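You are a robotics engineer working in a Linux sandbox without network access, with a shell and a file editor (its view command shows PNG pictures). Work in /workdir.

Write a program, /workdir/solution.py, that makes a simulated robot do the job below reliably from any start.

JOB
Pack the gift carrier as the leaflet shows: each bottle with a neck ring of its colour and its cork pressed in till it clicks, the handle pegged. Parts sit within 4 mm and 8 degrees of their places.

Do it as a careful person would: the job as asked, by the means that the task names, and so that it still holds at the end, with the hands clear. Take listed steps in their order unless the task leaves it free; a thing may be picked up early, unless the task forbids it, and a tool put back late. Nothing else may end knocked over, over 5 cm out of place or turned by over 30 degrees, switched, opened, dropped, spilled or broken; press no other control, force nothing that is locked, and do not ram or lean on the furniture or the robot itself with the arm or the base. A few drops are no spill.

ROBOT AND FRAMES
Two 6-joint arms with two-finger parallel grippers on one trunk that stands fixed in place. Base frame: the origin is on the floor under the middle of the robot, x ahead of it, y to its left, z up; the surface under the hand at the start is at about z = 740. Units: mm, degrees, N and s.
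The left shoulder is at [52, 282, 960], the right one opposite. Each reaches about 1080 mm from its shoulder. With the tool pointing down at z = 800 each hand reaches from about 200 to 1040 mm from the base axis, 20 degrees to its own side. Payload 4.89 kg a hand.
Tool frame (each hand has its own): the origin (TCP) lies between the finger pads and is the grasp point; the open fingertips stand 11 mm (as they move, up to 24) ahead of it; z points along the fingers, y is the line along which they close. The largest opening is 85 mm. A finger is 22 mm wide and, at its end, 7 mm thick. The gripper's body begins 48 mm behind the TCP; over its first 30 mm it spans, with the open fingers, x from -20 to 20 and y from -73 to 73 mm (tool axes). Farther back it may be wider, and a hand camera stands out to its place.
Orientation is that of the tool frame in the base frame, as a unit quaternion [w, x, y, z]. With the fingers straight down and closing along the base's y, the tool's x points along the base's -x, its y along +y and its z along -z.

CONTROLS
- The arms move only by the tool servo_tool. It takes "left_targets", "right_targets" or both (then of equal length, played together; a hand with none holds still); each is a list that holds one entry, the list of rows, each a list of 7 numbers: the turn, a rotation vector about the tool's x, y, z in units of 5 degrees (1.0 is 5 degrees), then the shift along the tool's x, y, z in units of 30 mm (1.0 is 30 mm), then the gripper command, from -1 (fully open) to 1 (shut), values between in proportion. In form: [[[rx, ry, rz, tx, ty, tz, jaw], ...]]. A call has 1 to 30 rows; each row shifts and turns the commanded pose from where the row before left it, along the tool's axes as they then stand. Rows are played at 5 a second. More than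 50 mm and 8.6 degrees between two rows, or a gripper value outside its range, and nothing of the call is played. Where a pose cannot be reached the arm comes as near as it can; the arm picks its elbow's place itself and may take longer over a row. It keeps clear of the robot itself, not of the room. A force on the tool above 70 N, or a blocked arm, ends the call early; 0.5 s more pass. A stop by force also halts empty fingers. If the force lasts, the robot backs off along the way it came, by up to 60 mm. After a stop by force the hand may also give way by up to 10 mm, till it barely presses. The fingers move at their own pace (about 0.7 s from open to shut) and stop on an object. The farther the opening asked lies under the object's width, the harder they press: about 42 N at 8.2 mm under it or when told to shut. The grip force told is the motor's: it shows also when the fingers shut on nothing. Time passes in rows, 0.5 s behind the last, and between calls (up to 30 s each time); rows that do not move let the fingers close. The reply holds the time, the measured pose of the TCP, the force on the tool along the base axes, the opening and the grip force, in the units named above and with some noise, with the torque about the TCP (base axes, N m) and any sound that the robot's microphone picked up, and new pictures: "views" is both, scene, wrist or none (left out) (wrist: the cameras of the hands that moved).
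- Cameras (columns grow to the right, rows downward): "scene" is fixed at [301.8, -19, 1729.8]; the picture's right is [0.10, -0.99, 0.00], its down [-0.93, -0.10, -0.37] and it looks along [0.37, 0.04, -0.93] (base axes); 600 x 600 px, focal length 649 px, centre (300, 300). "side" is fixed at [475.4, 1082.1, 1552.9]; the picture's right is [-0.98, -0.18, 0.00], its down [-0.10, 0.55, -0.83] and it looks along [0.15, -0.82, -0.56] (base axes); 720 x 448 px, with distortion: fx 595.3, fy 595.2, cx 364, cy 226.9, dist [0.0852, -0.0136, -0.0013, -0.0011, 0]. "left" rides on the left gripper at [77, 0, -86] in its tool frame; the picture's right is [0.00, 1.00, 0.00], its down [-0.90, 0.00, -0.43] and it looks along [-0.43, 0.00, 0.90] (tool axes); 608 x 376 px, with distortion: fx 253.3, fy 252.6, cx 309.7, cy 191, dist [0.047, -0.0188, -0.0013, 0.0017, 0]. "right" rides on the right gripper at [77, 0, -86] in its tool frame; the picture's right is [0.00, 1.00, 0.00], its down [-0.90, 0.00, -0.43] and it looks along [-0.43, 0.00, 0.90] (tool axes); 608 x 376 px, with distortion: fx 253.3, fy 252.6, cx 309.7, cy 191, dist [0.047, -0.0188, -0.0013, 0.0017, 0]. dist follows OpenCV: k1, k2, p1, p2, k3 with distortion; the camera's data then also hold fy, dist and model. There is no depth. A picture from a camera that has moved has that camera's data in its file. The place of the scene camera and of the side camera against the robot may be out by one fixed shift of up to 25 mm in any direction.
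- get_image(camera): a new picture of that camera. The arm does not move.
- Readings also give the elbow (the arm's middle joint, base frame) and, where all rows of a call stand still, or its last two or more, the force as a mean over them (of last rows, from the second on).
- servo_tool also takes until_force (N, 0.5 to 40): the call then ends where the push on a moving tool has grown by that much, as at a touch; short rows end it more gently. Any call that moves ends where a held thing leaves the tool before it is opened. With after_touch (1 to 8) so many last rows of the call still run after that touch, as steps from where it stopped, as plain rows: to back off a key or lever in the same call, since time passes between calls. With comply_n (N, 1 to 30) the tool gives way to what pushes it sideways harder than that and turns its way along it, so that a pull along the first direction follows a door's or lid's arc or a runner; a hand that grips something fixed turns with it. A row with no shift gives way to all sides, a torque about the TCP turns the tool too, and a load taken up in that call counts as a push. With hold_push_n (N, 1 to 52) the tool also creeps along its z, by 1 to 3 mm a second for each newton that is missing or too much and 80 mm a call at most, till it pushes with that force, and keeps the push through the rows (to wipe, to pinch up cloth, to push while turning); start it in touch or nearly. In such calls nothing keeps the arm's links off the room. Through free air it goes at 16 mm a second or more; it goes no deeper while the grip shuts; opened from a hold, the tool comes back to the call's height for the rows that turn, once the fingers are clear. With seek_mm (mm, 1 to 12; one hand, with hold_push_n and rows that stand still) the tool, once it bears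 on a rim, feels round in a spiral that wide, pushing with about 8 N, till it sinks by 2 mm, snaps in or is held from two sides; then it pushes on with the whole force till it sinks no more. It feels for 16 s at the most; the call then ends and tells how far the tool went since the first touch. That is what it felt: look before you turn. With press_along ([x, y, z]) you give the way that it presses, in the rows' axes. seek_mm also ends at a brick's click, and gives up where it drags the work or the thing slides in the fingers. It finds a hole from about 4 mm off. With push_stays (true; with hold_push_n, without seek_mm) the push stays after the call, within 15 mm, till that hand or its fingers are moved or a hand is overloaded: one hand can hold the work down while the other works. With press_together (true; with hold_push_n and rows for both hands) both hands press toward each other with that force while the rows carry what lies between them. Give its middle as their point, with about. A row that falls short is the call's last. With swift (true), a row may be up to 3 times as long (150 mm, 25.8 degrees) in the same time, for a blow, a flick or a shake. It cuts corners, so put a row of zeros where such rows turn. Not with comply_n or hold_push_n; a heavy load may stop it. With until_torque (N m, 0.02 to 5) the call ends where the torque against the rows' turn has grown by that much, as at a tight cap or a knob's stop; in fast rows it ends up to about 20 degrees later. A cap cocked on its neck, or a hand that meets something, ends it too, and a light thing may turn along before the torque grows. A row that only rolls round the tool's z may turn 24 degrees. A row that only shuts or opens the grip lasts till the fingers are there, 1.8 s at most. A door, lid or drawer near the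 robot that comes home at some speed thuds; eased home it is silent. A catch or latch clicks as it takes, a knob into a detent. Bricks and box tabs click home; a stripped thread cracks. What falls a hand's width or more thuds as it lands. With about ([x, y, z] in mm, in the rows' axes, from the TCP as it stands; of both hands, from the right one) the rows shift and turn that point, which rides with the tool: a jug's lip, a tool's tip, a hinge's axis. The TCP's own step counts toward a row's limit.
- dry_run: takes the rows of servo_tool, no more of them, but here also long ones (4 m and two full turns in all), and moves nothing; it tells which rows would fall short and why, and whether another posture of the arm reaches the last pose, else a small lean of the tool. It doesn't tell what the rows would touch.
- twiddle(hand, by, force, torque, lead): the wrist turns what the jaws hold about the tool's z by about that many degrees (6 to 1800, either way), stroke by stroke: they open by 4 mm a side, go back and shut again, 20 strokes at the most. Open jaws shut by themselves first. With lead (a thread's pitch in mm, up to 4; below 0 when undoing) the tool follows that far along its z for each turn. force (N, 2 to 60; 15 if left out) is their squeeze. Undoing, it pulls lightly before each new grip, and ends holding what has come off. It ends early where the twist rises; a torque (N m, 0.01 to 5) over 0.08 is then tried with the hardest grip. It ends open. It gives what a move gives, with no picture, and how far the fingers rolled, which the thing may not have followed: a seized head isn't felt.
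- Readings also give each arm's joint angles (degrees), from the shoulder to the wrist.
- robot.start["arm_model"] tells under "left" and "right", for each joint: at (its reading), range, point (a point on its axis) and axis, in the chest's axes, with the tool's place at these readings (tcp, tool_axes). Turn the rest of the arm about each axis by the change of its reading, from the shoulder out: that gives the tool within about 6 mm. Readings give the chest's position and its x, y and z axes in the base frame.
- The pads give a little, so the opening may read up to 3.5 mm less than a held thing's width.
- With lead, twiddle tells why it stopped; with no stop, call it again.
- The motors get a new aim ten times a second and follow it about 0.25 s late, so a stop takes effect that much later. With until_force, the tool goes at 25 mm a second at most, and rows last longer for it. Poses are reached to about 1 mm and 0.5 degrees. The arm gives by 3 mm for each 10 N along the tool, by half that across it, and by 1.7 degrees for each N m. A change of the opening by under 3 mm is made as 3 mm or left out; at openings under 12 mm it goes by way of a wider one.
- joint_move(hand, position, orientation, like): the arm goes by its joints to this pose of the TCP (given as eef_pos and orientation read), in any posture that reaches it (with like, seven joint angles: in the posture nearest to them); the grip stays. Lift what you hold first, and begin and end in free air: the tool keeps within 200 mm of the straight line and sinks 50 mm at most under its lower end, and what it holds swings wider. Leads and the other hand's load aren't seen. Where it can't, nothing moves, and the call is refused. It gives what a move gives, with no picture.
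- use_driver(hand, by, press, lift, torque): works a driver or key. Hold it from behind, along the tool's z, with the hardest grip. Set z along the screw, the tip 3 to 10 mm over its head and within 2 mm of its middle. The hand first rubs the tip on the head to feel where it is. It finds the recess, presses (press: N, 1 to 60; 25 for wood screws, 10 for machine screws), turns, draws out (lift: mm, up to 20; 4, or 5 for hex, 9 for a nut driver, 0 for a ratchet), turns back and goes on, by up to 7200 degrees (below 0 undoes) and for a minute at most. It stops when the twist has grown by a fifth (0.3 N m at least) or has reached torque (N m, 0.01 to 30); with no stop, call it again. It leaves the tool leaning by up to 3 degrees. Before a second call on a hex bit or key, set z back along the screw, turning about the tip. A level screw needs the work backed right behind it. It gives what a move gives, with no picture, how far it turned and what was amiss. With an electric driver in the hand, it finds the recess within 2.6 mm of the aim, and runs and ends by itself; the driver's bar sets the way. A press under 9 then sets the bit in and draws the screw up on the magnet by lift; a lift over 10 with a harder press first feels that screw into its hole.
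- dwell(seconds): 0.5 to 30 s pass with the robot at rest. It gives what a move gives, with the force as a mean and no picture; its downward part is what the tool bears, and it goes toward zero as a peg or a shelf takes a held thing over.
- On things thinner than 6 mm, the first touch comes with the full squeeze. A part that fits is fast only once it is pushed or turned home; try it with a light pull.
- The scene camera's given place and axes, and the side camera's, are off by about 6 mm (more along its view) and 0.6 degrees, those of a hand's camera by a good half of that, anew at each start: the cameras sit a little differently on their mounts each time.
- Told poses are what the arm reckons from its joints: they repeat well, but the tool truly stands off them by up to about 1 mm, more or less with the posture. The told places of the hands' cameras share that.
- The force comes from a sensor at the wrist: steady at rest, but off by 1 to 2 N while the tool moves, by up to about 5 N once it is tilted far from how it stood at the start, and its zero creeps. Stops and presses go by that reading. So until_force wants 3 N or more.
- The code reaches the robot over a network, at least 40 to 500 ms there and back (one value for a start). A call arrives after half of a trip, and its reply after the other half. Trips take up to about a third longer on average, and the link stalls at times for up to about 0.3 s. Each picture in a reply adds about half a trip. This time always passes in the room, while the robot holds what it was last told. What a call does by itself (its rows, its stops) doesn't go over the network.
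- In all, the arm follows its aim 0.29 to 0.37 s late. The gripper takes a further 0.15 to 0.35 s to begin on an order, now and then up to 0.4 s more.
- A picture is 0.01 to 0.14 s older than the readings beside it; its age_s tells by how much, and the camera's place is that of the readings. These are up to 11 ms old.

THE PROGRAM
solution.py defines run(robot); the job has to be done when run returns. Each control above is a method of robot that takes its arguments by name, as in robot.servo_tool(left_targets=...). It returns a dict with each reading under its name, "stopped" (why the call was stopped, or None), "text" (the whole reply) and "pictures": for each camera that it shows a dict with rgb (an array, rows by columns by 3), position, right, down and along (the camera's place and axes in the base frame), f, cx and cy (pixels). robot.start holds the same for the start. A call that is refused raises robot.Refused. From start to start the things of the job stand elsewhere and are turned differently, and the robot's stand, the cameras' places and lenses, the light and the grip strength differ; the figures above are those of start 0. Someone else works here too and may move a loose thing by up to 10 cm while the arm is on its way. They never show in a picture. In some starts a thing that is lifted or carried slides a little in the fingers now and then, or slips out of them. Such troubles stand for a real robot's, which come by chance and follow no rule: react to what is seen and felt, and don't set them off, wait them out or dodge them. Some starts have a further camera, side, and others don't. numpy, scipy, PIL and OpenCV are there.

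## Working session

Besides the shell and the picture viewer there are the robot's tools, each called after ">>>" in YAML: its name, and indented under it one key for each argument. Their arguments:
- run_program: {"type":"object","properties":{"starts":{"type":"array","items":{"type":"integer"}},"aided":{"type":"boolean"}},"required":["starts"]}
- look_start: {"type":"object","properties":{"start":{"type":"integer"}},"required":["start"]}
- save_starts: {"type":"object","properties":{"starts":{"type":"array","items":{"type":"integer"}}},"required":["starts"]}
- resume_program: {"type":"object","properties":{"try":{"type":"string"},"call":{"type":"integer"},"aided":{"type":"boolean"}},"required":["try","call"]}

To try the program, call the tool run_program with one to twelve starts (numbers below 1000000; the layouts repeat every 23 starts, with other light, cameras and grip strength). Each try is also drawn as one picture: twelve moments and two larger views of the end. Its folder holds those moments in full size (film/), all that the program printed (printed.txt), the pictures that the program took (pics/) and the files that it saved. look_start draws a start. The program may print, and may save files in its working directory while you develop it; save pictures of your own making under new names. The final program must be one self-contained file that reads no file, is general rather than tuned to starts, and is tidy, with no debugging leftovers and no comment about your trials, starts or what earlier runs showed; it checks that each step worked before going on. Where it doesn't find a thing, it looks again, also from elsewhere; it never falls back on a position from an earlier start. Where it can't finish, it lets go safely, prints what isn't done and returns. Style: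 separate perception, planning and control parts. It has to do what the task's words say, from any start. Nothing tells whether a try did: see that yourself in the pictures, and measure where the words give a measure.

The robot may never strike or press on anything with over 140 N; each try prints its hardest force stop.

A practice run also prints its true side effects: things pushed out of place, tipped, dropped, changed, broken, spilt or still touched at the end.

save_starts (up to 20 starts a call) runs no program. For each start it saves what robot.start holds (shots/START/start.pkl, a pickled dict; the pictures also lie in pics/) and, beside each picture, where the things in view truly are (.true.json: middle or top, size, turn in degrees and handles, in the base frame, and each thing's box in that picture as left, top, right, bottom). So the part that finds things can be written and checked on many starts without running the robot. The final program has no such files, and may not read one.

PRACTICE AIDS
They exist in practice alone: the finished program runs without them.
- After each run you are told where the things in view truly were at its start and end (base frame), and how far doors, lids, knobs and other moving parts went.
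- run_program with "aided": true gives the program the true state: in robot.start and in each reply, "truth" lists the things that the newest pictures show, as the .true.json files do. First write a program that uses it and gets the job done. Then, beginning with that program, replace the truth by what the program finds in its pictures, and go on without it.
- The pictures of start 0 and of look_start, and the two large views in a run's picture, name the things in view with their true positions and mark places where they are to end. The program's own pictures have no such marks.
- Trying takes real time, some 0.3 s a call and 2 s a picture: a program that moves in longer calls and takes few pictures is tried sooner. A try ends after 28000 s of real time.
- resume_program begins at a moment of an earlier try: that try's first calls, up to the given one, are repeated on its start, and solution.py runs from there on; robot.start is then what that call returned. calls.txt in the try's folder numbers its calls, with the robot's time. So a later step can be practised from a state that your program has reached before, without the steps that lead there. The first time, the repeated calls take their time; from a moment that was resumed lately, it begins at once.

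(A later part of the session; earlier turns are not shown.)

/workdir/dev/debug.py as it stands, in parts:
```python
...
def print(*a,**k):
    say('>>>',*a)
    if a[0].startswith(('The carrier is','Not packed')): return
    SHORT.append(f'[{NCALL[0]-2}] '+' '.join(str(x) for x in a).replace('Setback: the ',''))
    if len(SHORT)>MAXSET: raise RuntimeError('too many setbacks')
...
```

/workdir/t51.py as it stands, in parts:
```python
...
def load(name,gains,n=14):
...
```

>>> run_program:
  starts: [160,161,162,163,164,165,166,167,168,169]

```text
start 160: the program ran to its end; ended at 1443 s after 564 calls; force stops 0; side effects: none; picture: runs/040_start160/film.png
truly, at the start (base frame, mm): bottle carrier middle [834.0, 109.0, 828.0], turned 37.0 degrees; slotted divider middle [712.0, 293.0, 772.0], turned -94.0 degrees; slotted divider middle [756.0, 289.0, 772.0], turned -94.0 degrees; small sloe gin bottle middle [829.0, 360.0, 800.0], turned -116.0 degrees; neck ring middle [961.0, -45.0, 746.0], turned 124.0 degrees; small sloe gin bottle middle [708.0, 148.0, 800.0], turned 176.0 degrees; neck ring middle [641.0, 232.0, 746.0], turned 105.0 degrees; small elderflower bottle middle [958.0, 334.0, 800.0], turned -60.0 degrees; neck ring middle [690.0, -23.0, 746.0], turned -144.0 degrees; small elderflower bottle middle [890.0, 258.0, 800.0], turned -41.0 degrees; neck ring middle [968.0, 66.0, 746.0], turned -91.0 degrees; handle bar middle [971.0, -187.0, 746.0], turned -64.0 degrees; brass peg middle [896.0, 326.0, 754.0], turned -20.0 degrees; brass peg middle [886.0, -35.0, 754.0], turned -90.0 degrees; cork stopper middle [616.0, -149.0, 753.0], turned -105.0 degrees; cork stopper middle [637.0, 180.0, 753.0], turned -81.0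 degrees
truly, at the end (base frame, mm): bottle carrier middle [835.0, 110.0, 828.0], turned 37.0 degrees; slotted divider middle [835.0, 110.0, 774.0], turned -143.0 degrees; slotted divider middle [835.0, 110.0, 774.0], turned 127.0 degrees; small sloe gin bottle middle [801.0, 115.0, 808.0], turned -140.0 degrees; neck ring middle [872.0, 105.0, 844.0], turned 126.0 degrees; small sloe gin bottle middle [872.0, 104.0, 808.0], turned -12.0 degrees; neck ring middle [801.0, 115.0, 844.0], turned -84.0 degrees; small elderflower bottle middle [829.0, 74.0, 808.0], turned -54.0 degrees; neck ring middle [829.0, 74.0, 844.0], turned 132.0 degrees; small elderflower bottle middle [840.0, 145.0, 808.0], turned 40.0 degrees; neck ring middle [839.0, 144.0, 844.0], turned -114.0 degrees; handle bar middle [835.0, 110.0, 898.0], turned 36.0 degrees; brass peg middle [782.0, 71.0, 903.0], turned 115.0 degrees; brass peg middle [888.0, 149.0, 903.0], turned -38.0 degrees; cork stopper middle [840.0, 145.0, 868.0], turned 96.0 degrees; cork stopper middle [829.0, 74.0, 868.0], turned 73.0 degrees
Setback: the peg has moved.
Setback: the peg has moved.
The carrier is packed.

start 161: the program ran to its end; ended at 1691 s after 632 calls; force stops 0; side effects: none; picture: runs/040_start161/film.png
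truly, at the start (base frame, mm): bottle carrier middle [710.0, 109.0, 828.0], turned -91.0 degrees; slotted divider middle [567.0, 283.0, 772.0], turned -88.0 degrees; slotted divider middle [611.0, 285.0, 772.0], turned -88.0 degrees; small sloe gin bottle middle [444.0, 125.0, 800.0], turned 120.0 degrees; neck ring middle [554.0, 72.0, 746.0], turned 163.0 degrees; small sloe gin bottle middle [674.0, 267.0, 800.0], turned 6.0 degrees; neck ring middle [602.0, 127.0, 746.0], turned -97.0 degrees; small elderflower bottle middle [679.0, 355.0, 800.0], turned 24.0 degrees; neck ring middle [758.0, -23.0, 746.0], turned -81.0 degrees; small elderflower bottle middle [809.0, 126.0, 800.0], turned 90.0 degrees; neck ring middle [778.0, -256.0, 746.0], turned -109.0 degrees; handle bar middle [793.0, 227.0, 746.0], turned -163.0 degrees; brass peg middle [905.0, -105.0, 754.0], turned -73.0 degrees; brass peg middle [527.0, 16.0, 754.0], turned -99.0 degrees; cork stopper middle [838.0, 18.0, 753.0], turned -101.0 degrees; cork stopper middle [479.0, 200.0, 753.0], turned -5.0 degrees
truly, at the end (base frame, mm): bottle carrier middle [710.0, 111.0, 828.0], turned -91.0 degrees; slotted divider middle [710.0, 111.0, 774.0], turned -91.0 degrees; slotted divider middle [710.0, 111.0, 774.0], turned -1.0 degrees; small sloe gin bottle middle [684.0, 88.0, 808.0], turned -178.0 degrees; neck ring middle [736.0, 137.0, 844.0], turned -168.0 degrees; small sloe gin bottle middle [736.0, 136.0, 808.0], turned -70.0 degrees; neck ring middle [684.0, 89.0, 844.0], turned -173.0 degrees; small elderflower bottle middle [685.0, 135.0, 808.0], turned -68.0 degrees; neck ring middle [734.0, 86.0, 844.0], turned 97.0 degrees; small elderflower bottle middle [734.0, 86.0, 808.0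], turned 103.0 degrees; neck ring middle [686.0, 136.0, 844.0], turned -155.0 degrees; handle bar middle [710.0, 111.0, 898.0], turned 88.0 degrees; brass peg middle [708.0, 46.0, 903.0], turned 150.0 degrees; brass peg middle [711.0, 177.0, 903.0], turned 33.0 degrees; cork stopper middle [684.0, 88.0, 868.0], turned 138.0 degrees; cork stopper middle [685.0, 135.0, 868.0], turned 159.0 degrees
Setback: the left hand was stopped on its way: stopped in row 5 (left hand): the held thing left the tool; the commanded pose is now the measured one.
Setback: the red bottle has slipped out of the fingers.
Setback: the red bottle has slid in the fingers.
Setback: the peg is not where it was.
Setback: the left hand was stopped on its way: stopped in row 5 (left hand): the held thing left the tool; the commanded pose is now the measured one.
Setback: the cork has slipped out of the fingers.
Setback: the handle bar does not go through its slots.
The carrier is packed.

start 162: the program ran to its end; ended at 1244 s after 543 calls; force stops 0; side effects: none; picture: runs/040_start162/film.png
truly, at the start (base frame, mm): 
truly, at the end (base frame, mm): bottle carrier middle [785.0, 66.0, 828.0], turned -91.0 degrees; slotted divider middle [785.0, 66.0, 774.0], turned 89.0 degrees; slotted divider middle [785.0, 66.0, 774.0], turned 179.0 degrees; small sloe gin bottle middle [811.0, 92.0, 808.0], turned 66.0 degrees; neck ring middle [810.0, 92.0, 844.0], turned 179.0 degrees; small sloe gin bottle middle [759.0, 43.0, 808.0], turned 110.0 degrees; neck ring middle [759.0, 42.0, 844.0], turned -24.0 degrees; small elderflower bottle middle [810.0, 39.0, 808.0], turned -46.0 degrees; neck ring middle [759.0, 91.0, 844.0], turned 55.0 degrees; small elderflower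 bottle middle [759.0, 90.0, 808.0], turned 19.0 degrees; neck ring middle [811.0, 39.0, 844.0], turned 20.0 degrees; handle bar middle [784.0, 66.0, 898.0], turned -91.0 degrees; brass peg middle [786.0, 132.0, 903.0], turned 20.0 degrees; brass peg middle [783.0, 1.0, 903.0], turned 21.0 degrees; cork stopper middle [811.0, 92.0, 868.0], turned -91.0 degrees; cork stopper middle [759.0, 43.0, 868.0], turned -154.0 degrees
Setback: the left hand was stopped on its way: stopped in row 5 (left hand): the held thing left the tool; the commanded pose is now the measured one.
Setback: the red bottle has slipped out of the fingers.
Setback: the red ring is not where it was.
The carrier is packed.

start 163: the program ran to its end; ended at 1448 s after 624 calls; force stops 0; side effects: none; picture: runs/040_start163/film.png
truly, at the start (base frame, mm): bottle carrier middle [851.0, 145.0, 828.0], turned -83.0 degrees; slotted divider middle [757.0, 354.0, 772.0], turned -98.0 degrees; slotted divider middle [801.0, 348.0, 772.0], turned -98.0 degrees; small sloe gin bottle middle [1011.0, 117.0, 800.0], turned -115.0 degrees; neck ring middle [649.0, 289.0, 746.0], turned -39.0 degrees; small sloe gin bottle middle [730.0, 190.0, 800.0], turned 140.0 degrees; neck ring middle [730.0, 71.0, 746.0], turned -176.0 degrees; small elderflower bottle middle [653.0, 125.0, 800.0], turned -106.0 degrees; neck ring middle [647.0, -20.0, 746.0], turned 177.0 degrees; small elderflower bottle middle [870.0, 303.0, 800.0], turned 37.0 degrees; neck ring middle [721.0, -64.0, 746.0], turned -64.0 degrees; handle bar middle [935.0, -33.0, 746.0], turned -99.0 degrees; brass peg middle [707.0, 27.0, 754.0], turned -110.0 degrees; brass peg middle [645.0, 70.0, 754.0],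 turned -157.0 degrees; cork stopper middle [921.0, -171.0, 753.0], turned 115.0 degrees; cork stopper middle [955.0, 210.0, 753.0], turned -173.0 degrees
truly, at the end (base frame, mm): bottle carrier middle [851.0, 144.0, 828.0], turned -83.0 degrees; slotted divider middle [851.0, 144.0, 774.0], turned 96.0 degrees; slotted divider middle [851.0, 144.0, 774.0], turned 7.0 degrees; small sloe gin bottle middle [875.0, 173.0, 808.0], turned -14.0 degrees; neck ring middle [829.0, 118.0, 844.0], turned 178.0 degrees; small sloe gin bottle middle [829.0, 117.0, 808.0], turned -140.0 degrees; neck ring middle [874.0, 172.0, 844.0], turned 86.0 degrees; small elderflower bottle middle [878.0, 120.0, 808.0], turned 36.0 degrees; neck ring middle [877.0, 121.0, 844.0], turned 48.0 degrees; small elderflower bottle middle [823.0, 164.0, 808.0], turned 28.0 degrees; neck ring middle [822.0, 164.0, 844.0], turned 78.0 degrees; handle bar middle [851.0, 143.0, 898.0], turned -84.0 degrees; brass peg middle [858.0, 77.0, 903.0], turned 78.0 degrees; brass peg middle [843.0, 209.0, 903.0], turned -1.0 degrees; cork stopper middle [823.0, 164.0, 868.0], turned 107.0 degrees; cork stopper middle [878.0, 120.0, 868.0], turned 178.0 degrees
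Setback: the left hand was stopped on its way: stopped in row 1 (left hand): the held thing left the tool; the commanded pose is now the measured one.
Setback: the slot-up divider has slipped out of the fingers.
Setback: the handle bar has moved.
Setback: the fingers missed the handle bar.
Setback: the left hand was stopped on its way: stopped in row 7 (left hand): the held thing left the tool; the commanded pose is now the measured one.
Setback: the peg has slipped out of the fingers.
Setback: the peg does not go into its place.
The carrier is packed.

start 164: the program ran to its end; ended at 1205 s after 506 calls; force stops 0; side effects: none; picture: runs/040_start164/film.png
truly, at the start (base frame, mm): bottle carrier middle [821.0, 262.0, 828.0], turned 79.0 degrees; slotted divider middle [643.0, 371.0, 772.0], turned -121.0 degrees; slotted divider middle [681.0, 348.0, 772.0], turned -121.0 degrees; small sloe gin bottle middle [552.0, 250.0, 800.0], turned 133.0 degrees; neck ring middle [740.0, -159.0, 746.0], turned 139.0 degrees; small sloe gin bottle middle [973.0, 344.0, 800.0], turned 168.0 degrees; neck ring middle [823.0, -131.0, 746.0], turned -112.0 degrees; small elderflower bottle middle [984.0, 254.0, 800.0], turned 61.0 degrees; neck ring middle [655.0, 69.0, 746.0], turned -115.0 degrees; small elderflower bottle middle [638.0, 226.0, 800.0], turned 101.0 degrees; neck ring middle [548.0, -85.0, 746.0], turned 3.0 degrees; handle bar middle [897.0, 93.0, 746.0], turned 78.0 degrees; brass peg middle [675.0, 116.0, 754.0], turned -58.0 degrees; brass peg middle [791.0, 131.0, 754.0], turned 86.0 degrees; cork stopper middle [993.0, 126.0, 753.0], turned -70.0 degrees; cork stopper middle [648.0, 172.0, 753.0], turned 5.0 degrees
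truly, at the end (base frame, mm): bottle carrier middle [822.0, 263.0, 828.0], turned 78.0 degrees; slotted divider middle [822.0, 263.0, 774.0], turned 79.0 degrees; slotted divider middle [822.0, 263.0, 774.0], turned 168.0 degrees; small sloe gin bottle middle [851.0, 281.0, 808.0], turned -118.0 degrees; neck ring middle [851.0, 280.0, 844.0], turned -53.0 degrees; small sloe gin bottle middle [793.0, 244.0, 808.0], turned 111.0 degrees; neck ring middle [793.0, 244.0, 844.0], turned -153.0 degrees; small elderflower bottle middle [802.0, 292.0, 808.0], turned -176.0 degrees; neck ring middle [842.0, 233.0, 844.0], turned 173.0 degrees; small elderflower bottle middle [841.0, 233.0, 808.0], turned 135.0 degrees; neck ring middle [802.0, 292.0, 844.0], turned 127.0 degrees; handle bar middle [822.0, 262.0, 898.0], turned 78.0 degrees; brass peg middle [809.0, 197.0, 903.0], turned 5.0 degrees; brass peg middle [836.0, 327.0, 903.0], turned 44.0 degrees; cork stopper middle [841.0, 233.0, 868.0], turned -127.0 degrees; cork stopper middle [802.0, 292.0, 868.0], turned 129.0 degrees
The carrier is packed.

start 165: the program ran to its end; ended at 1482 s after 573 calls; force stops 0; side effects: none; picture: runs/040_start165/film.png
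truly, at the start (base frame, mm): bottle carrier middle [852.0, -33.0, 828.0], turned 90.0 degrees; slotted divider middle [750.0, 221.0, 772.0], turned -86.0 degrees; slotted divider middle [794.0, 224.0, 772.0], turned -86.0 degrees; small sloe gin bottle middle [842.0, 330.0, 800.0], turned -136.0 degrees; neck ring middle [648.0, -98.0, 746.0], turned -25.0 degrees; small sloe gin bottle middle [718.0, 61.0, 800.0], turned -90.0 degrees; neck ring middle [601.0, 105.0, 746.0], turned 104.0 degrees; small elderflower bottle middle [1006.0, -52.0, 800.0], turned 50.0 degrees; neck ring middle [683.0, -251.0, 746.0], turned -15.0 degrees; small elderflower bottle middle [993.0, 209.0, 800.0], turned -42.0 degrees; neck ring middle [681.0, -340.0, 746.0], turned 83.0 degrees; handle bar middle [916.0, -209.0, 746.0], turned -87.0 degrees; brass peg middle [871.0, -415.0, 754.0], turned 2.0 degrees; brass peg middle [857.0, 158.0, 754.0], turned -146.0 degrees; cork stopper middle [935.0, 127.0, 753.0], turned -174.0 degrees; cork stopper middle [1028.0, -180.0, 753.0], turned -45.0 degrees
truly, at the end (base frame, mm): bottle carrier middle [853.0, -33.0, 828.0], turned 90.0 degrees; slotted divider middle [853.0, -33.0, 774.0], turned -90.0 degrees; slotted divider middle [853.0, -33.0, 774.0], turned 180.0 degrees; small sloe gin bottle middle [828.0, -57.0, 808.0], turned -91.0 degrees; neck ring middle [880.0, -5.0, 844.0], turned -11.0 degrees; small sloe gin bottle middle [880.0, -6.0, 808.0], turned -34.0 degrees; neck ring middle [829.0, -58.0, 844.0], turned -135.0 degrees; small elderflower bottle middle [829.0, -8.0, 808.0], turned 50.0 degrees; neck ring middle [879.0, -56.0, 844.0], turned 108.0 degrees; small elderflower bottle middle [879.0, -57.0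, 808.0], turned -75.0 degrees; neck ring middle [829.0, -8.0, 844.0], turned -168.0 degrees; handle bar middle [852.0, -34.0, 898.0], turned -90.0 degrees; brass peg middle [852.0, -100.0, 903.0], turned -29.0 degrees; brass peg middle [853.0, 32.0, 903.0], turned -131.0 degrees; cork stopper middle [829.0, -8.0, 868.0], turned -84.0 degrees; cork stopper middle [828.0, -57.0, 868.0], turned -124.0 degrees
Setback: the left hand was stopped on its way: stopped in row 5 (left hand): the held thing left the tool; the commanded pose is now the measured one.
Setback: the yellow bottle has slipped out of the fingers.
Setback: the yellow bottle has slid in the fingers.
The carrier is packed.

start 166: the program ran to its end; ended at 1349 s after 542 calls; force stops 0; side effects: none; picture: runs/040_start166/film.png
truly, at the start (base frame, mm): bottle carrier middle [731.0, 66.0, 828.0], turned 105.0 degrees; slotted divider middle [673.0, 215.0, 772.0], turned -90.0 degrees; slotted divider middle [717.0, 215.0, 772.0], turned -90.0 degrees; small sloe gin bottle middle [687.0, 320.0, 800.0], turned -134.0 degrees; neck ring middle [559.0, -96.0, 746.0], turned 8.0 degrees; small sloe gin bottle middle [590.0, 89.0, 800.0], turned -144.0 degrees; neck ring middle [685.0, -182.0, 746.0], turned 124.0 degrees; small elderflower bottle middle [833.0, 228.0, 800.0], turned 7.0 degrees; neck ring middle [823.0, -326.0, 746.0], turned 25.0 degrees; small elderflower bottle middle [974.0, 122.0, 800.0], turned -38.0 degrees; neck ring middle [578.0, -17.0, 746.0], turned -108.0 degrees; handle bar middle [998.0, -75.0, 746.0], turned -94.0 degrees; brass peg middle [887.0, -188.0, 754.0], turned -15.0 degrees; brass peg middle [525.0, -248.0, 754.0], turned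 -17.0 degrees; cork stopper middle [678.0, -95.0, 753.0], turned 130.0 degrees; cork stopper middle [925.0, 7.0, 753.0], turned -55.0 degrees
truly, at the end (base frame, mm): bottle carrier middle [730.0, 67.0, 828.0], turned 105.0 degrees; slotted divider middle [730.0, 67.0, 774.0], turned 105.0 degrees; slotted divider middle [730.0, 66.0, 774.0], turned -165.0 degrees; small sloe gin bottle middle [712.0, 37.0, 808.0], turned -149.0 degrees; neck ring middle [712.0, 38.0, 844.0], turned -2.0 degrees; small sloe gin bottle middle [749.0, 97.0, 808.0], turned -143.0 degrees; neck ring middle [749.0, 96.0, 844.0], turned 34.0 degrees; small elderflower bottle middle [699.0, 82.0, 808.0], turned -143.0 degrees; neck ring middle [762.0, 48.0, 844.0], turned 166.0 degrees; small elderflower bottle middle [762.0, 47.0, 808.0], turned -68.0 degrees; neck ring middle [699.0, 83.0, 844.0], turned 121.0 degrees; handle bar middle [730.0, 67.0, 898.0], turned -76.0 degrees; brass peg middle [714.0, 131.0, 903.0], turned 135.0 degrees; brass peg middle [746.0, 3.0, 903.0], turned 72.0 degrees; cork stopper middle [762.0, 47.0, 868.0], turned 175.0 degrees; cork stopper middle [699.0, 82.0, 868.0], turned -25.0 degrees
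The carrier is packed.

start 167: the program ran to its end; ended at 1262 s after 548 calls; force stops 0; side effects: none; picture: runs/040_start167/film.png
truly, at the start (base frame, mm): bottle carrier middle [795.0, 5.0, 828.0], turned -89.0 degrees; slotted divider middle [639.0, 178.0, 772.0], turned -106.0 degrees; slotted divider middle [681.0, 166.0, 772.0], turned -106.0 degrees; small sloe gin bottle middle [677.0, 289.0, 800.0], turned 26.0 degrees; neck ring middle [864.0, 114.0, 746.0], turned 124.0 degrees; small sloe gin bottle middle [908.0, -34.0, 800.0], turned -180.0 degrees; neck ring middle [605.0, -165.0, 746.0], turned -180.0 degrees; small elderflower bottle middle [670.0, 31.0, 800.0], turned -83.0 degrees; neck ring middle [937.0, -102.0, 746.0], turned -20.0 degrees; small elderflower bottle middle [811.0, 180.0, 800.0], turned -71.0 degrees; neck ring middle [940.0, -258.0, 746.0], turned 156.0 degrees; handle bar middle [861.0, -197.0, 746.0], turned -79.0 degrees; brass peg middle [618.0, -5.0, 754.0], turned 10.0 degrees; brass peg middle [926.0, -172.0, 754.0], turned -19.0 degrees; cork stopper middle [560.0, 42.0, 753.0], turned -1.0 degrees; cork stopper middle [627.0, -242.0, 753.0], turned 20.0 degrees
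truly, at the end (base frame, mm): bottle carrier middle [797.0, 7.0, 828.0], turned -89.0 degrees; slotted divider middle [797.0, 7.0, 774.0], turned 91.0 degrees; slotted divider middle [797.0, 6.0, 774.0], turned -179.0 degrees; small sloe gin bottle middle [823.0, 34.0, 808.0], turned 42.0 degrees; neck ring middle [823.0, 33.0, 844.0], turned -44.0 degrees; small sloe gin bottle middle [773.0, -20.0, 808.0], turned 91.0 degrees; neck ring middle [773.0, -20.0, 844.0], turned 167.0 degrees; small elderflower bottle middle [771.0, 29.0, 808.0], turned -157.0 degrees; neck ring middle [771.0, 29.0, 844.0], turned 11.0 degrees; small elderflower bottle middle [822.0, -19.0, 808.0], turned -25.0 degrees; neck ring middle [822.0, -19.0, 844.0], turned -98.0 degrees; handle bar middle [797.0, 7.0, 898.0], turned -89.0 degrees; brass peg middle [796.0, 73.0, 903.0], turned -94.0 degrees; brass peg middle [798.0, -59.0, 903.0], turned -153.0 degrees; cork stopper middle [773.0, -20.0, 868.0], turned 75.0 degrees; cork stopper middle [823.0, 34.0, 868.0], turned 68.0 degrees
Setback: the slot-down divider does not go into its place.
Setback: the red ring has slid in the fingers.
The carrier is packed.

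start 168: the program ran to its end; ended at 1257 s after 530 calls; force stops 0; side effects: none; picture: runs/040_start168/film.png
truly, at the start (base frame, mm): bottle carrier middle [633.0, 99.0, 828.0], turned 22.0 degrees; slotted divider middle [635.0, 331.0, 772.0], turned -69.0 degrees; slotted divider middle [676.0, 346.0, 772.0], turned -69.0 degrees; small sloe gin bottle middle [882.0, 266.0, 800.0], turned -9.0 degrees; neck ring middle [955.0, 241.0, 746.0], turned 121.0 degrees; small sloe gin bottle middle [875.0, 501.0, 800.0], turned 30.0 degrees; neck ring middle [892.0, -180.0, 746.0], turned -1.0 degrees; small elderflower bottle middle [833.0, 401.0, 800.0], turned 164.0 degrees; neck ring middle [650.0, -11.0, 746.0], turned -28.0 degrees; small elderflower bottle middle [731.0, 220.0, 800.0], turned 87.0 degrees; neck ring middle [941.0, -125.0, 746.0], turned -126.0 degrees; handle bar middle [918.0, 96.0, 746.0], turned 74.0 degrees; brass peg middle [813.0, 86.0, 754.0], turned 60.0 degrees; brass peg middle [784.0, 260.0, 754.0], turned 86.0 degrees; cork stopper middle [989.0, 110.0, 753.0], turned -8.0 degrees; cork stopper middle [836.0, 196.0, 753.0], turned -171.0 degrees
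truly, at the end (base frame, mm): bottle carrier middle [632.0, 101.0, 828.0], turned 21.0 degrees; slotted divider middle [632.0, 101.0, 774.0], turned 21.0 degrees; slotted divider middle [632.0, 101.0, 774.0], turned -69.0 degrees; small sloe gin bottle middle [601.0, 115.0, 808.0], turned 148.0 degrees; neck ring middle [601.0, 116.0, 844.0], turned 22.0 degrees; small sloe gin bottle middle [664.0, 84.0, 808.0], turned -23.0 degrees; neck ring middle [663.0, 84.0, 844.0], turned 21.0 degrees; small elderflower bottle middle [620.0, 67.0, 808.0], turned 95.0 degrees; neck ring middle [620.0, 67.0, 844.0], turned -149.0 degrees; small elderflower bottle middle [647.0, 133.0, 808.0], turned -117.0 degrees; neck ring middle [647.0, 133.0, 844.0], turned -164.0 degrees; handle bar middle [631.0, 100.0, 898.0], turned 22.0 degrees; brass peg middle [692.0, 124.0, 903.0], turned -174.0 degrees; brass peg middle [570.0, 76.0, 903.0], turned 137.0 degrees; cork stopper middle [647.0, 133.0, 868.0], turned 58.0 degrees; cork stopper middle [601.0, 115.0, 868.0], turned 91.0 degrees
Setback: the left hand was stopped on its way: stopped in row 5 (left hand): the held thing left the tool; the commanded pose is now the measured one.
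Setback: the red bottle has slipped out of the fingers.
The carrier is packed.

start 169: the program ran to its end; ended at 1393 s after 564 calls; force stops 0; side effects: none; picture: runs/040_start169/film.png
truly, at the start (base frame, mm): bottle carrier middle [807.0, 7.0, 828.0], turned -92.0 degrees; slotted divider middle [646.0, 137.0, 772.0], turned -95.0 degrees; slotted divider middle [690.0, 134.0, 772.0], turned -95.0 degrees; small sloe gin bottle middle [681.0, 2.0, 800.0], turned 59.0 degrees; neck ring middle [773.0, 178.0, 746.0], turned -137.0 degrees; small sloe gin bottle middle [553.0, 114.0, 800.0], turned 75.0 degrees; neck ring middle [941.0, -216.0, 746.0], turned -51.0 degrees; small elderflower bottle middle [617.0, 272.0, 800.0], turned -170.0 degrees; neck ring middle [687.0, -78.0, 746.0], turned 114.0 degrees; small elderflower bottle middle [879.0, 131.0, 800.0], turned 150.0 degrees; neck ring middle [862.0, -218.0, 746.0], turned -89.0 degrees; handle bar middle [976.0, 14.0, 746.0], turned -74.0 degrees; brass peg middle [926.0, -144.0, 754.0], turned -104.0 degrees; brass peg middle [911.0, -40.0, 754.0], turned -137.0 degrees; cork stopper middle [884.0, -94.0, 753.0], turned 23.0 degrees; cork stopper middle [870.0, -168.0, 753.0], turned 36.0 degrees
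truly, at the end (base frame, mm): bottle carrier middle [806.0, 8.0, 828.0], turned -92.0 degrees; slotted divider middle [806.0, 8.0, 774.0], turned 88.0 degrees; slotted divider middle [806.0, 8.0, 774.0], turned 178.0 degrees; small sloe gin bottle middle [781.0, -16.0, 808.0], turned 147.0 degrees; neck ring middle [833.0, 32.0, 844.0], turned -18.0 degrees; small sloe gin bottle middle [833.0, 32.0, 808.0], turned 13.0 degrees; neck ring middle [780.0, -15.0, 844.0], turned -142.0 degrees; small elderflower bottle middle [830.0, -18.0, 808.0], turned -67.0 degrees; neck ring middle [783.0, 32.0, 844.0], turned -83.0 degrees; small elderflower bottle middle [784.0, 33.0, 808.0], turned -92.0 degrees; neck ring middle [831.0, -17.0, 844.0], turned -62.0 degrees; handle bar middle [806.0, 8.0, 898.0], turned -93.0 degrees; brass peg middle [808.0, 74.0, 903.0], turned -76.0 degrees; brass peg middle [803.0, -58.0, 903.0], turned -79.0 degrees; cork stopper middle [784.0, 33.0, 868.0], turned 52.0 degrees; cork stopper middle [830.0, -18.0, 868.0], turned 154.0 degrees
Setback: the slot-up divider has slid in the fingers.
Setback: the handle bar does not go through its slots.
The carrier is packed.
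```

```bash
cd /workdir; cat src/[a-f]_*.py | cmp - solution.py && echo "solution.py is the clean build"; ls runs/040_start160 runs/040_start160/film; python3 -c "
from PIL import Image; print(Image.open('runs/040_start160/film.png').size)
import glob
for f in sorted(glob.glob('runs/040_start160/film/*'))[-4:]:
    try: print(f, Image.open(f).size)
    except Exception as e: print(f)
"
```

```text
solution.py is the clean build
runs/040_start160:
calls.txt
film
film.png
pics
printed.txt
solution.py

runs/040_start160/film:
00_0s.png
01_40s.png
02_74s.png
03_166s.png
04_245s.png
05_349s.png
06_497s.png
07_690s.png
08_895s.png
09_1109s.png
10_1296s.png
11_1443s.png
(1280, 1000)
runs/040_start160/film/08_895s.png (640, 400)
runs/040_start160/film/09_1109s.png (640, 400)
runs/040_start160/film/10_1296s.png (640, 400)
runs/040_start160/film/11_1443s.png (640, 400)
```

View /workdir/runs/040_start161/film.png

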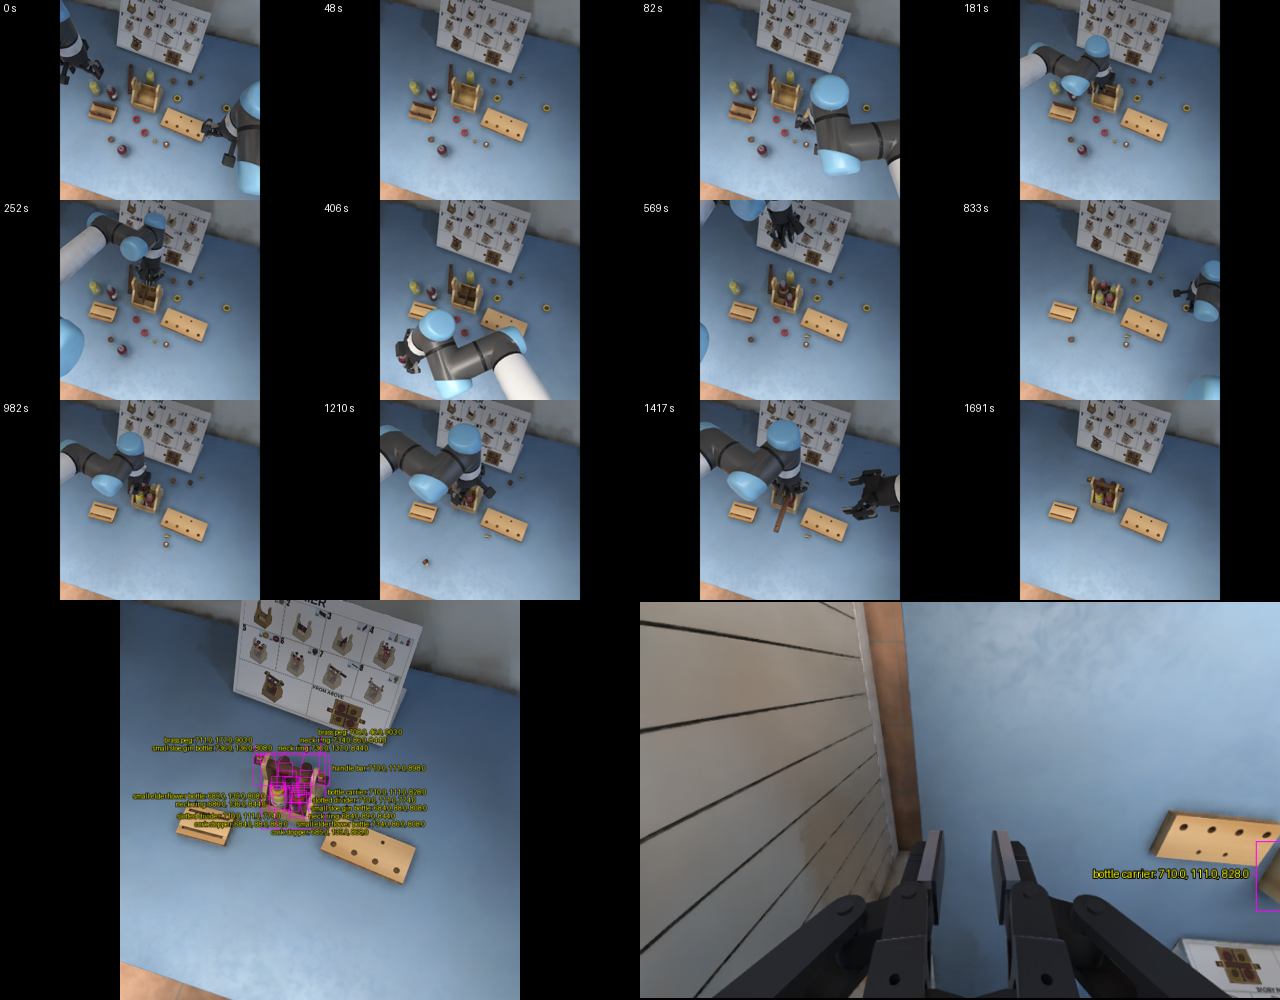

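```bash
cd /workdir; ls runs/040_start160/pics | tail -6; cat $(ls runs/040_start160/pics/*.json | tail -1) | head -c 500; echo; python3 - <<'EOF'
import glob,json,cv2,numpy as np
C={160:(835,110),161:(710,111),162:(785,66),163:(851,144),164:(822,263),165:(853,-33),166:(730,67),167:(797,7),168:(632,101),169:(806,8)}
tiles=[]
for s,c in C.items():
    fs=[f for f in sorted(glob.glob(f'runs/040_start{s}/pics/*.png')) if 'left' in f or 'right' in f][-32:]
    best=None
    for k,f in enumerate(fs):
        try: j=json.load(open(f[:-4]+'.json'))
        except Exception: continue
        d=np.array([*c,850.])-j['position']; z=d@j['along']
        if z<60: continue
        u=np.array([d@j['right'],d@j['down']])/z*j['f']+(j['cx'],j['cy']); r=j['f']*90/z
        if k<len(fs)-14: continue
        sc=-np.linalg.norm(d)/8-max(0,u[1]+.5*r-250)-max(0,.6*r-u[1])-max(0,abs(u[0]-304)+r-304)
        if best is None or sc>best[0]: best=(sc,f,u,r)
    _,f,u,r=best; im=cv2.getRectSubPix(cv2.imread(f),(int(2*r),int(2*r)),tuple(map(float,u)))
    im=cv2.resize(im,(320,320),interpolation=cv2.INTER_CUBIC); cv2.putText(im,str(s),(5,22),0,.7,(0,255,255),2); tiles.append(im)
cv2.imwrite('v/final.png',np.vstack([np.hstack(tiles[:5]),np.hstack(tiles[5:])]))
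EOF
```

```text
612_left.json
612_left.png
615_left.json
615_left.png
620_left.json
620_left.png
{"position": [805.3, 88.9, 1025.9], "right": [-0.5936, 0.8048, -0.0043], "down": [0.5631, 0.4191, 0.7122], "along": [0.575, 0.4203, -0.702], "f": 253.3, "cx": 309.7, "cy": 191.0, "fy": 252.6, "dist": [0.047, -0.0188, -0.0013, 0.0017, 0], "model": "radial", "age_s": 0.108}
```

View /workdir/v/final.png

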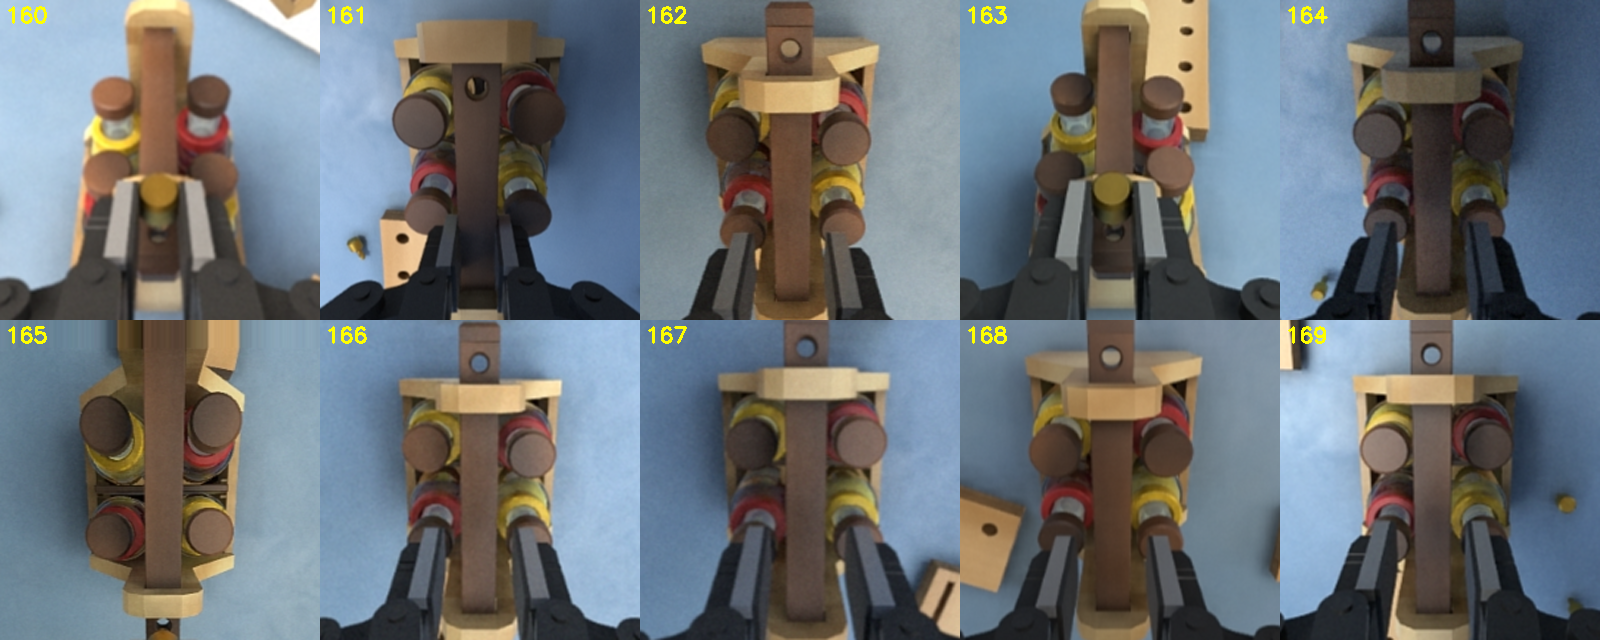

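```bash
cd /workdir; python3 - <<'EOF'
import numpy as np
# carrier (x,y,yaw); bottles; rings; dividers (x,y,yaw); bar (x,y,yaw); pegs -- true end places as reported
R={160:((835,110,37),[(801,115),(872,104),(829,74),(840,145)],[(872,105),(801,115),(829,74),(839,144)],[(835,110,-143),(835,110,127)],(835,110,36),[(782,71),(888,149)]),
161:((710,111,-91),[(684,88),(736,136),(685,135),(734,86)],[(736,137),(684,89),(734,86),(686,136)],[(710,111,-91),(710,111,-1)],(710,111,88),[(708,46),(711,177)]),
162:((785,66,-91),[(811,92),(759,43),(810,39),(759,90)],[(810,92),(759,42),(759,91),(811,39)],[(785,66,89),(785,66,179)],(784,66,-91),[(786,132),(783,1)]),
163:((851,144,-83),[(875,173),(829,117),(878,120),(823,164)],[(829,118),(874,172),(877,121),(822,164)],[(851,144,96),(851,144,7)],(851,143,-84),[(858,77),(843,209)]),
164:((822,263,78),[(851,281),(793,244),(802,292),(841,233)],[(851,280),(793,244),(842,233),(802,292)],[(822,263,79),(822,263,168)],(822,262,78),[(809,197),(836,327)]),
165:((853,-33,90),[(828,-57),(880,-6),(829,-8),(879,-57)],[(880,-5),(829,-58),(879,-56),(829,-8)],[(853,-33,-90),(853,-33,180)],(852,-34,-90),[(852,-100),(853,32)]),
166:((730,67,105),[(712,37),(749,97),(699,82),(762,47)],[(712,38),(749,96),(762,48),(699,83)],[(730,67,105),(730,66,-165)],(730,67,-76),[(714,131),(746,3)]),
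167:((797,7,-89),[(823,34),(773,-20),(771,29),(822,-19)],[(823,33),(773,-20),(771,29),(822,-19)],[(797,7,91),(797,6,-179)],(797,7,-89),[(796,73),(798,-59)]),
168:((632,101,21),[(601,115),(664,84),(620,67),(647,133)],[(601,116),(663,84),(620,67),(647,133)],[(632,101,21),(632,101,-69)],(631,100,22),[(692,124),(570,76)]),
169:((806,8,-92),[(781,-16),(833,32),(830,-18),(784,33)],[(833,32),(780,-15),(783,32),(831,-17)],[(806,8,88),(806,8,178)],(806,8,-93),[(808,74),(803,-58)])}
for s,(c,B,G,D,bar,P) in R.items():
    a=np.radians(c[2]); M=np.array([[np.cos(a),np.sin(a)],[-np.sin(a),np.cos(a)]]); L=lambda p:np.abs(M@(np.array(p[:2])-c[:2]))
    mm=[np.linalg.norm(L(p)-25.25) for p in B+G]+[np.linalg.norm(L(p)) for p in D+[bar]]+[np.linalg.norm(L(p)-(66,0)) for p in P]
    print(s,'worst %.1f mm'%max(mm),'%d deg'%max(abs((p[2]-c[2]+45)%90-45) for p in D+[bar]))
EOF
cmp solution.py runs/040_start169/solution.py && echo "same file as tested"
```

```text
160 worst 1.9 mm 1 deg
161 worst 2.8 mm 1 deg
162 worst 2.1 mm 0 deg
163 worst 2.4 mm 1 deg
164 worst 2.6 mm 1 deg
165 worst 3.3 mm 0 deg
166 worst 2.9 mm 1 deg
167 worst 2.8 mm 0 deg
168 worst 3.0 mm 1 deg
169 worst 2.6 mm 1 deg
same file as tested
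```

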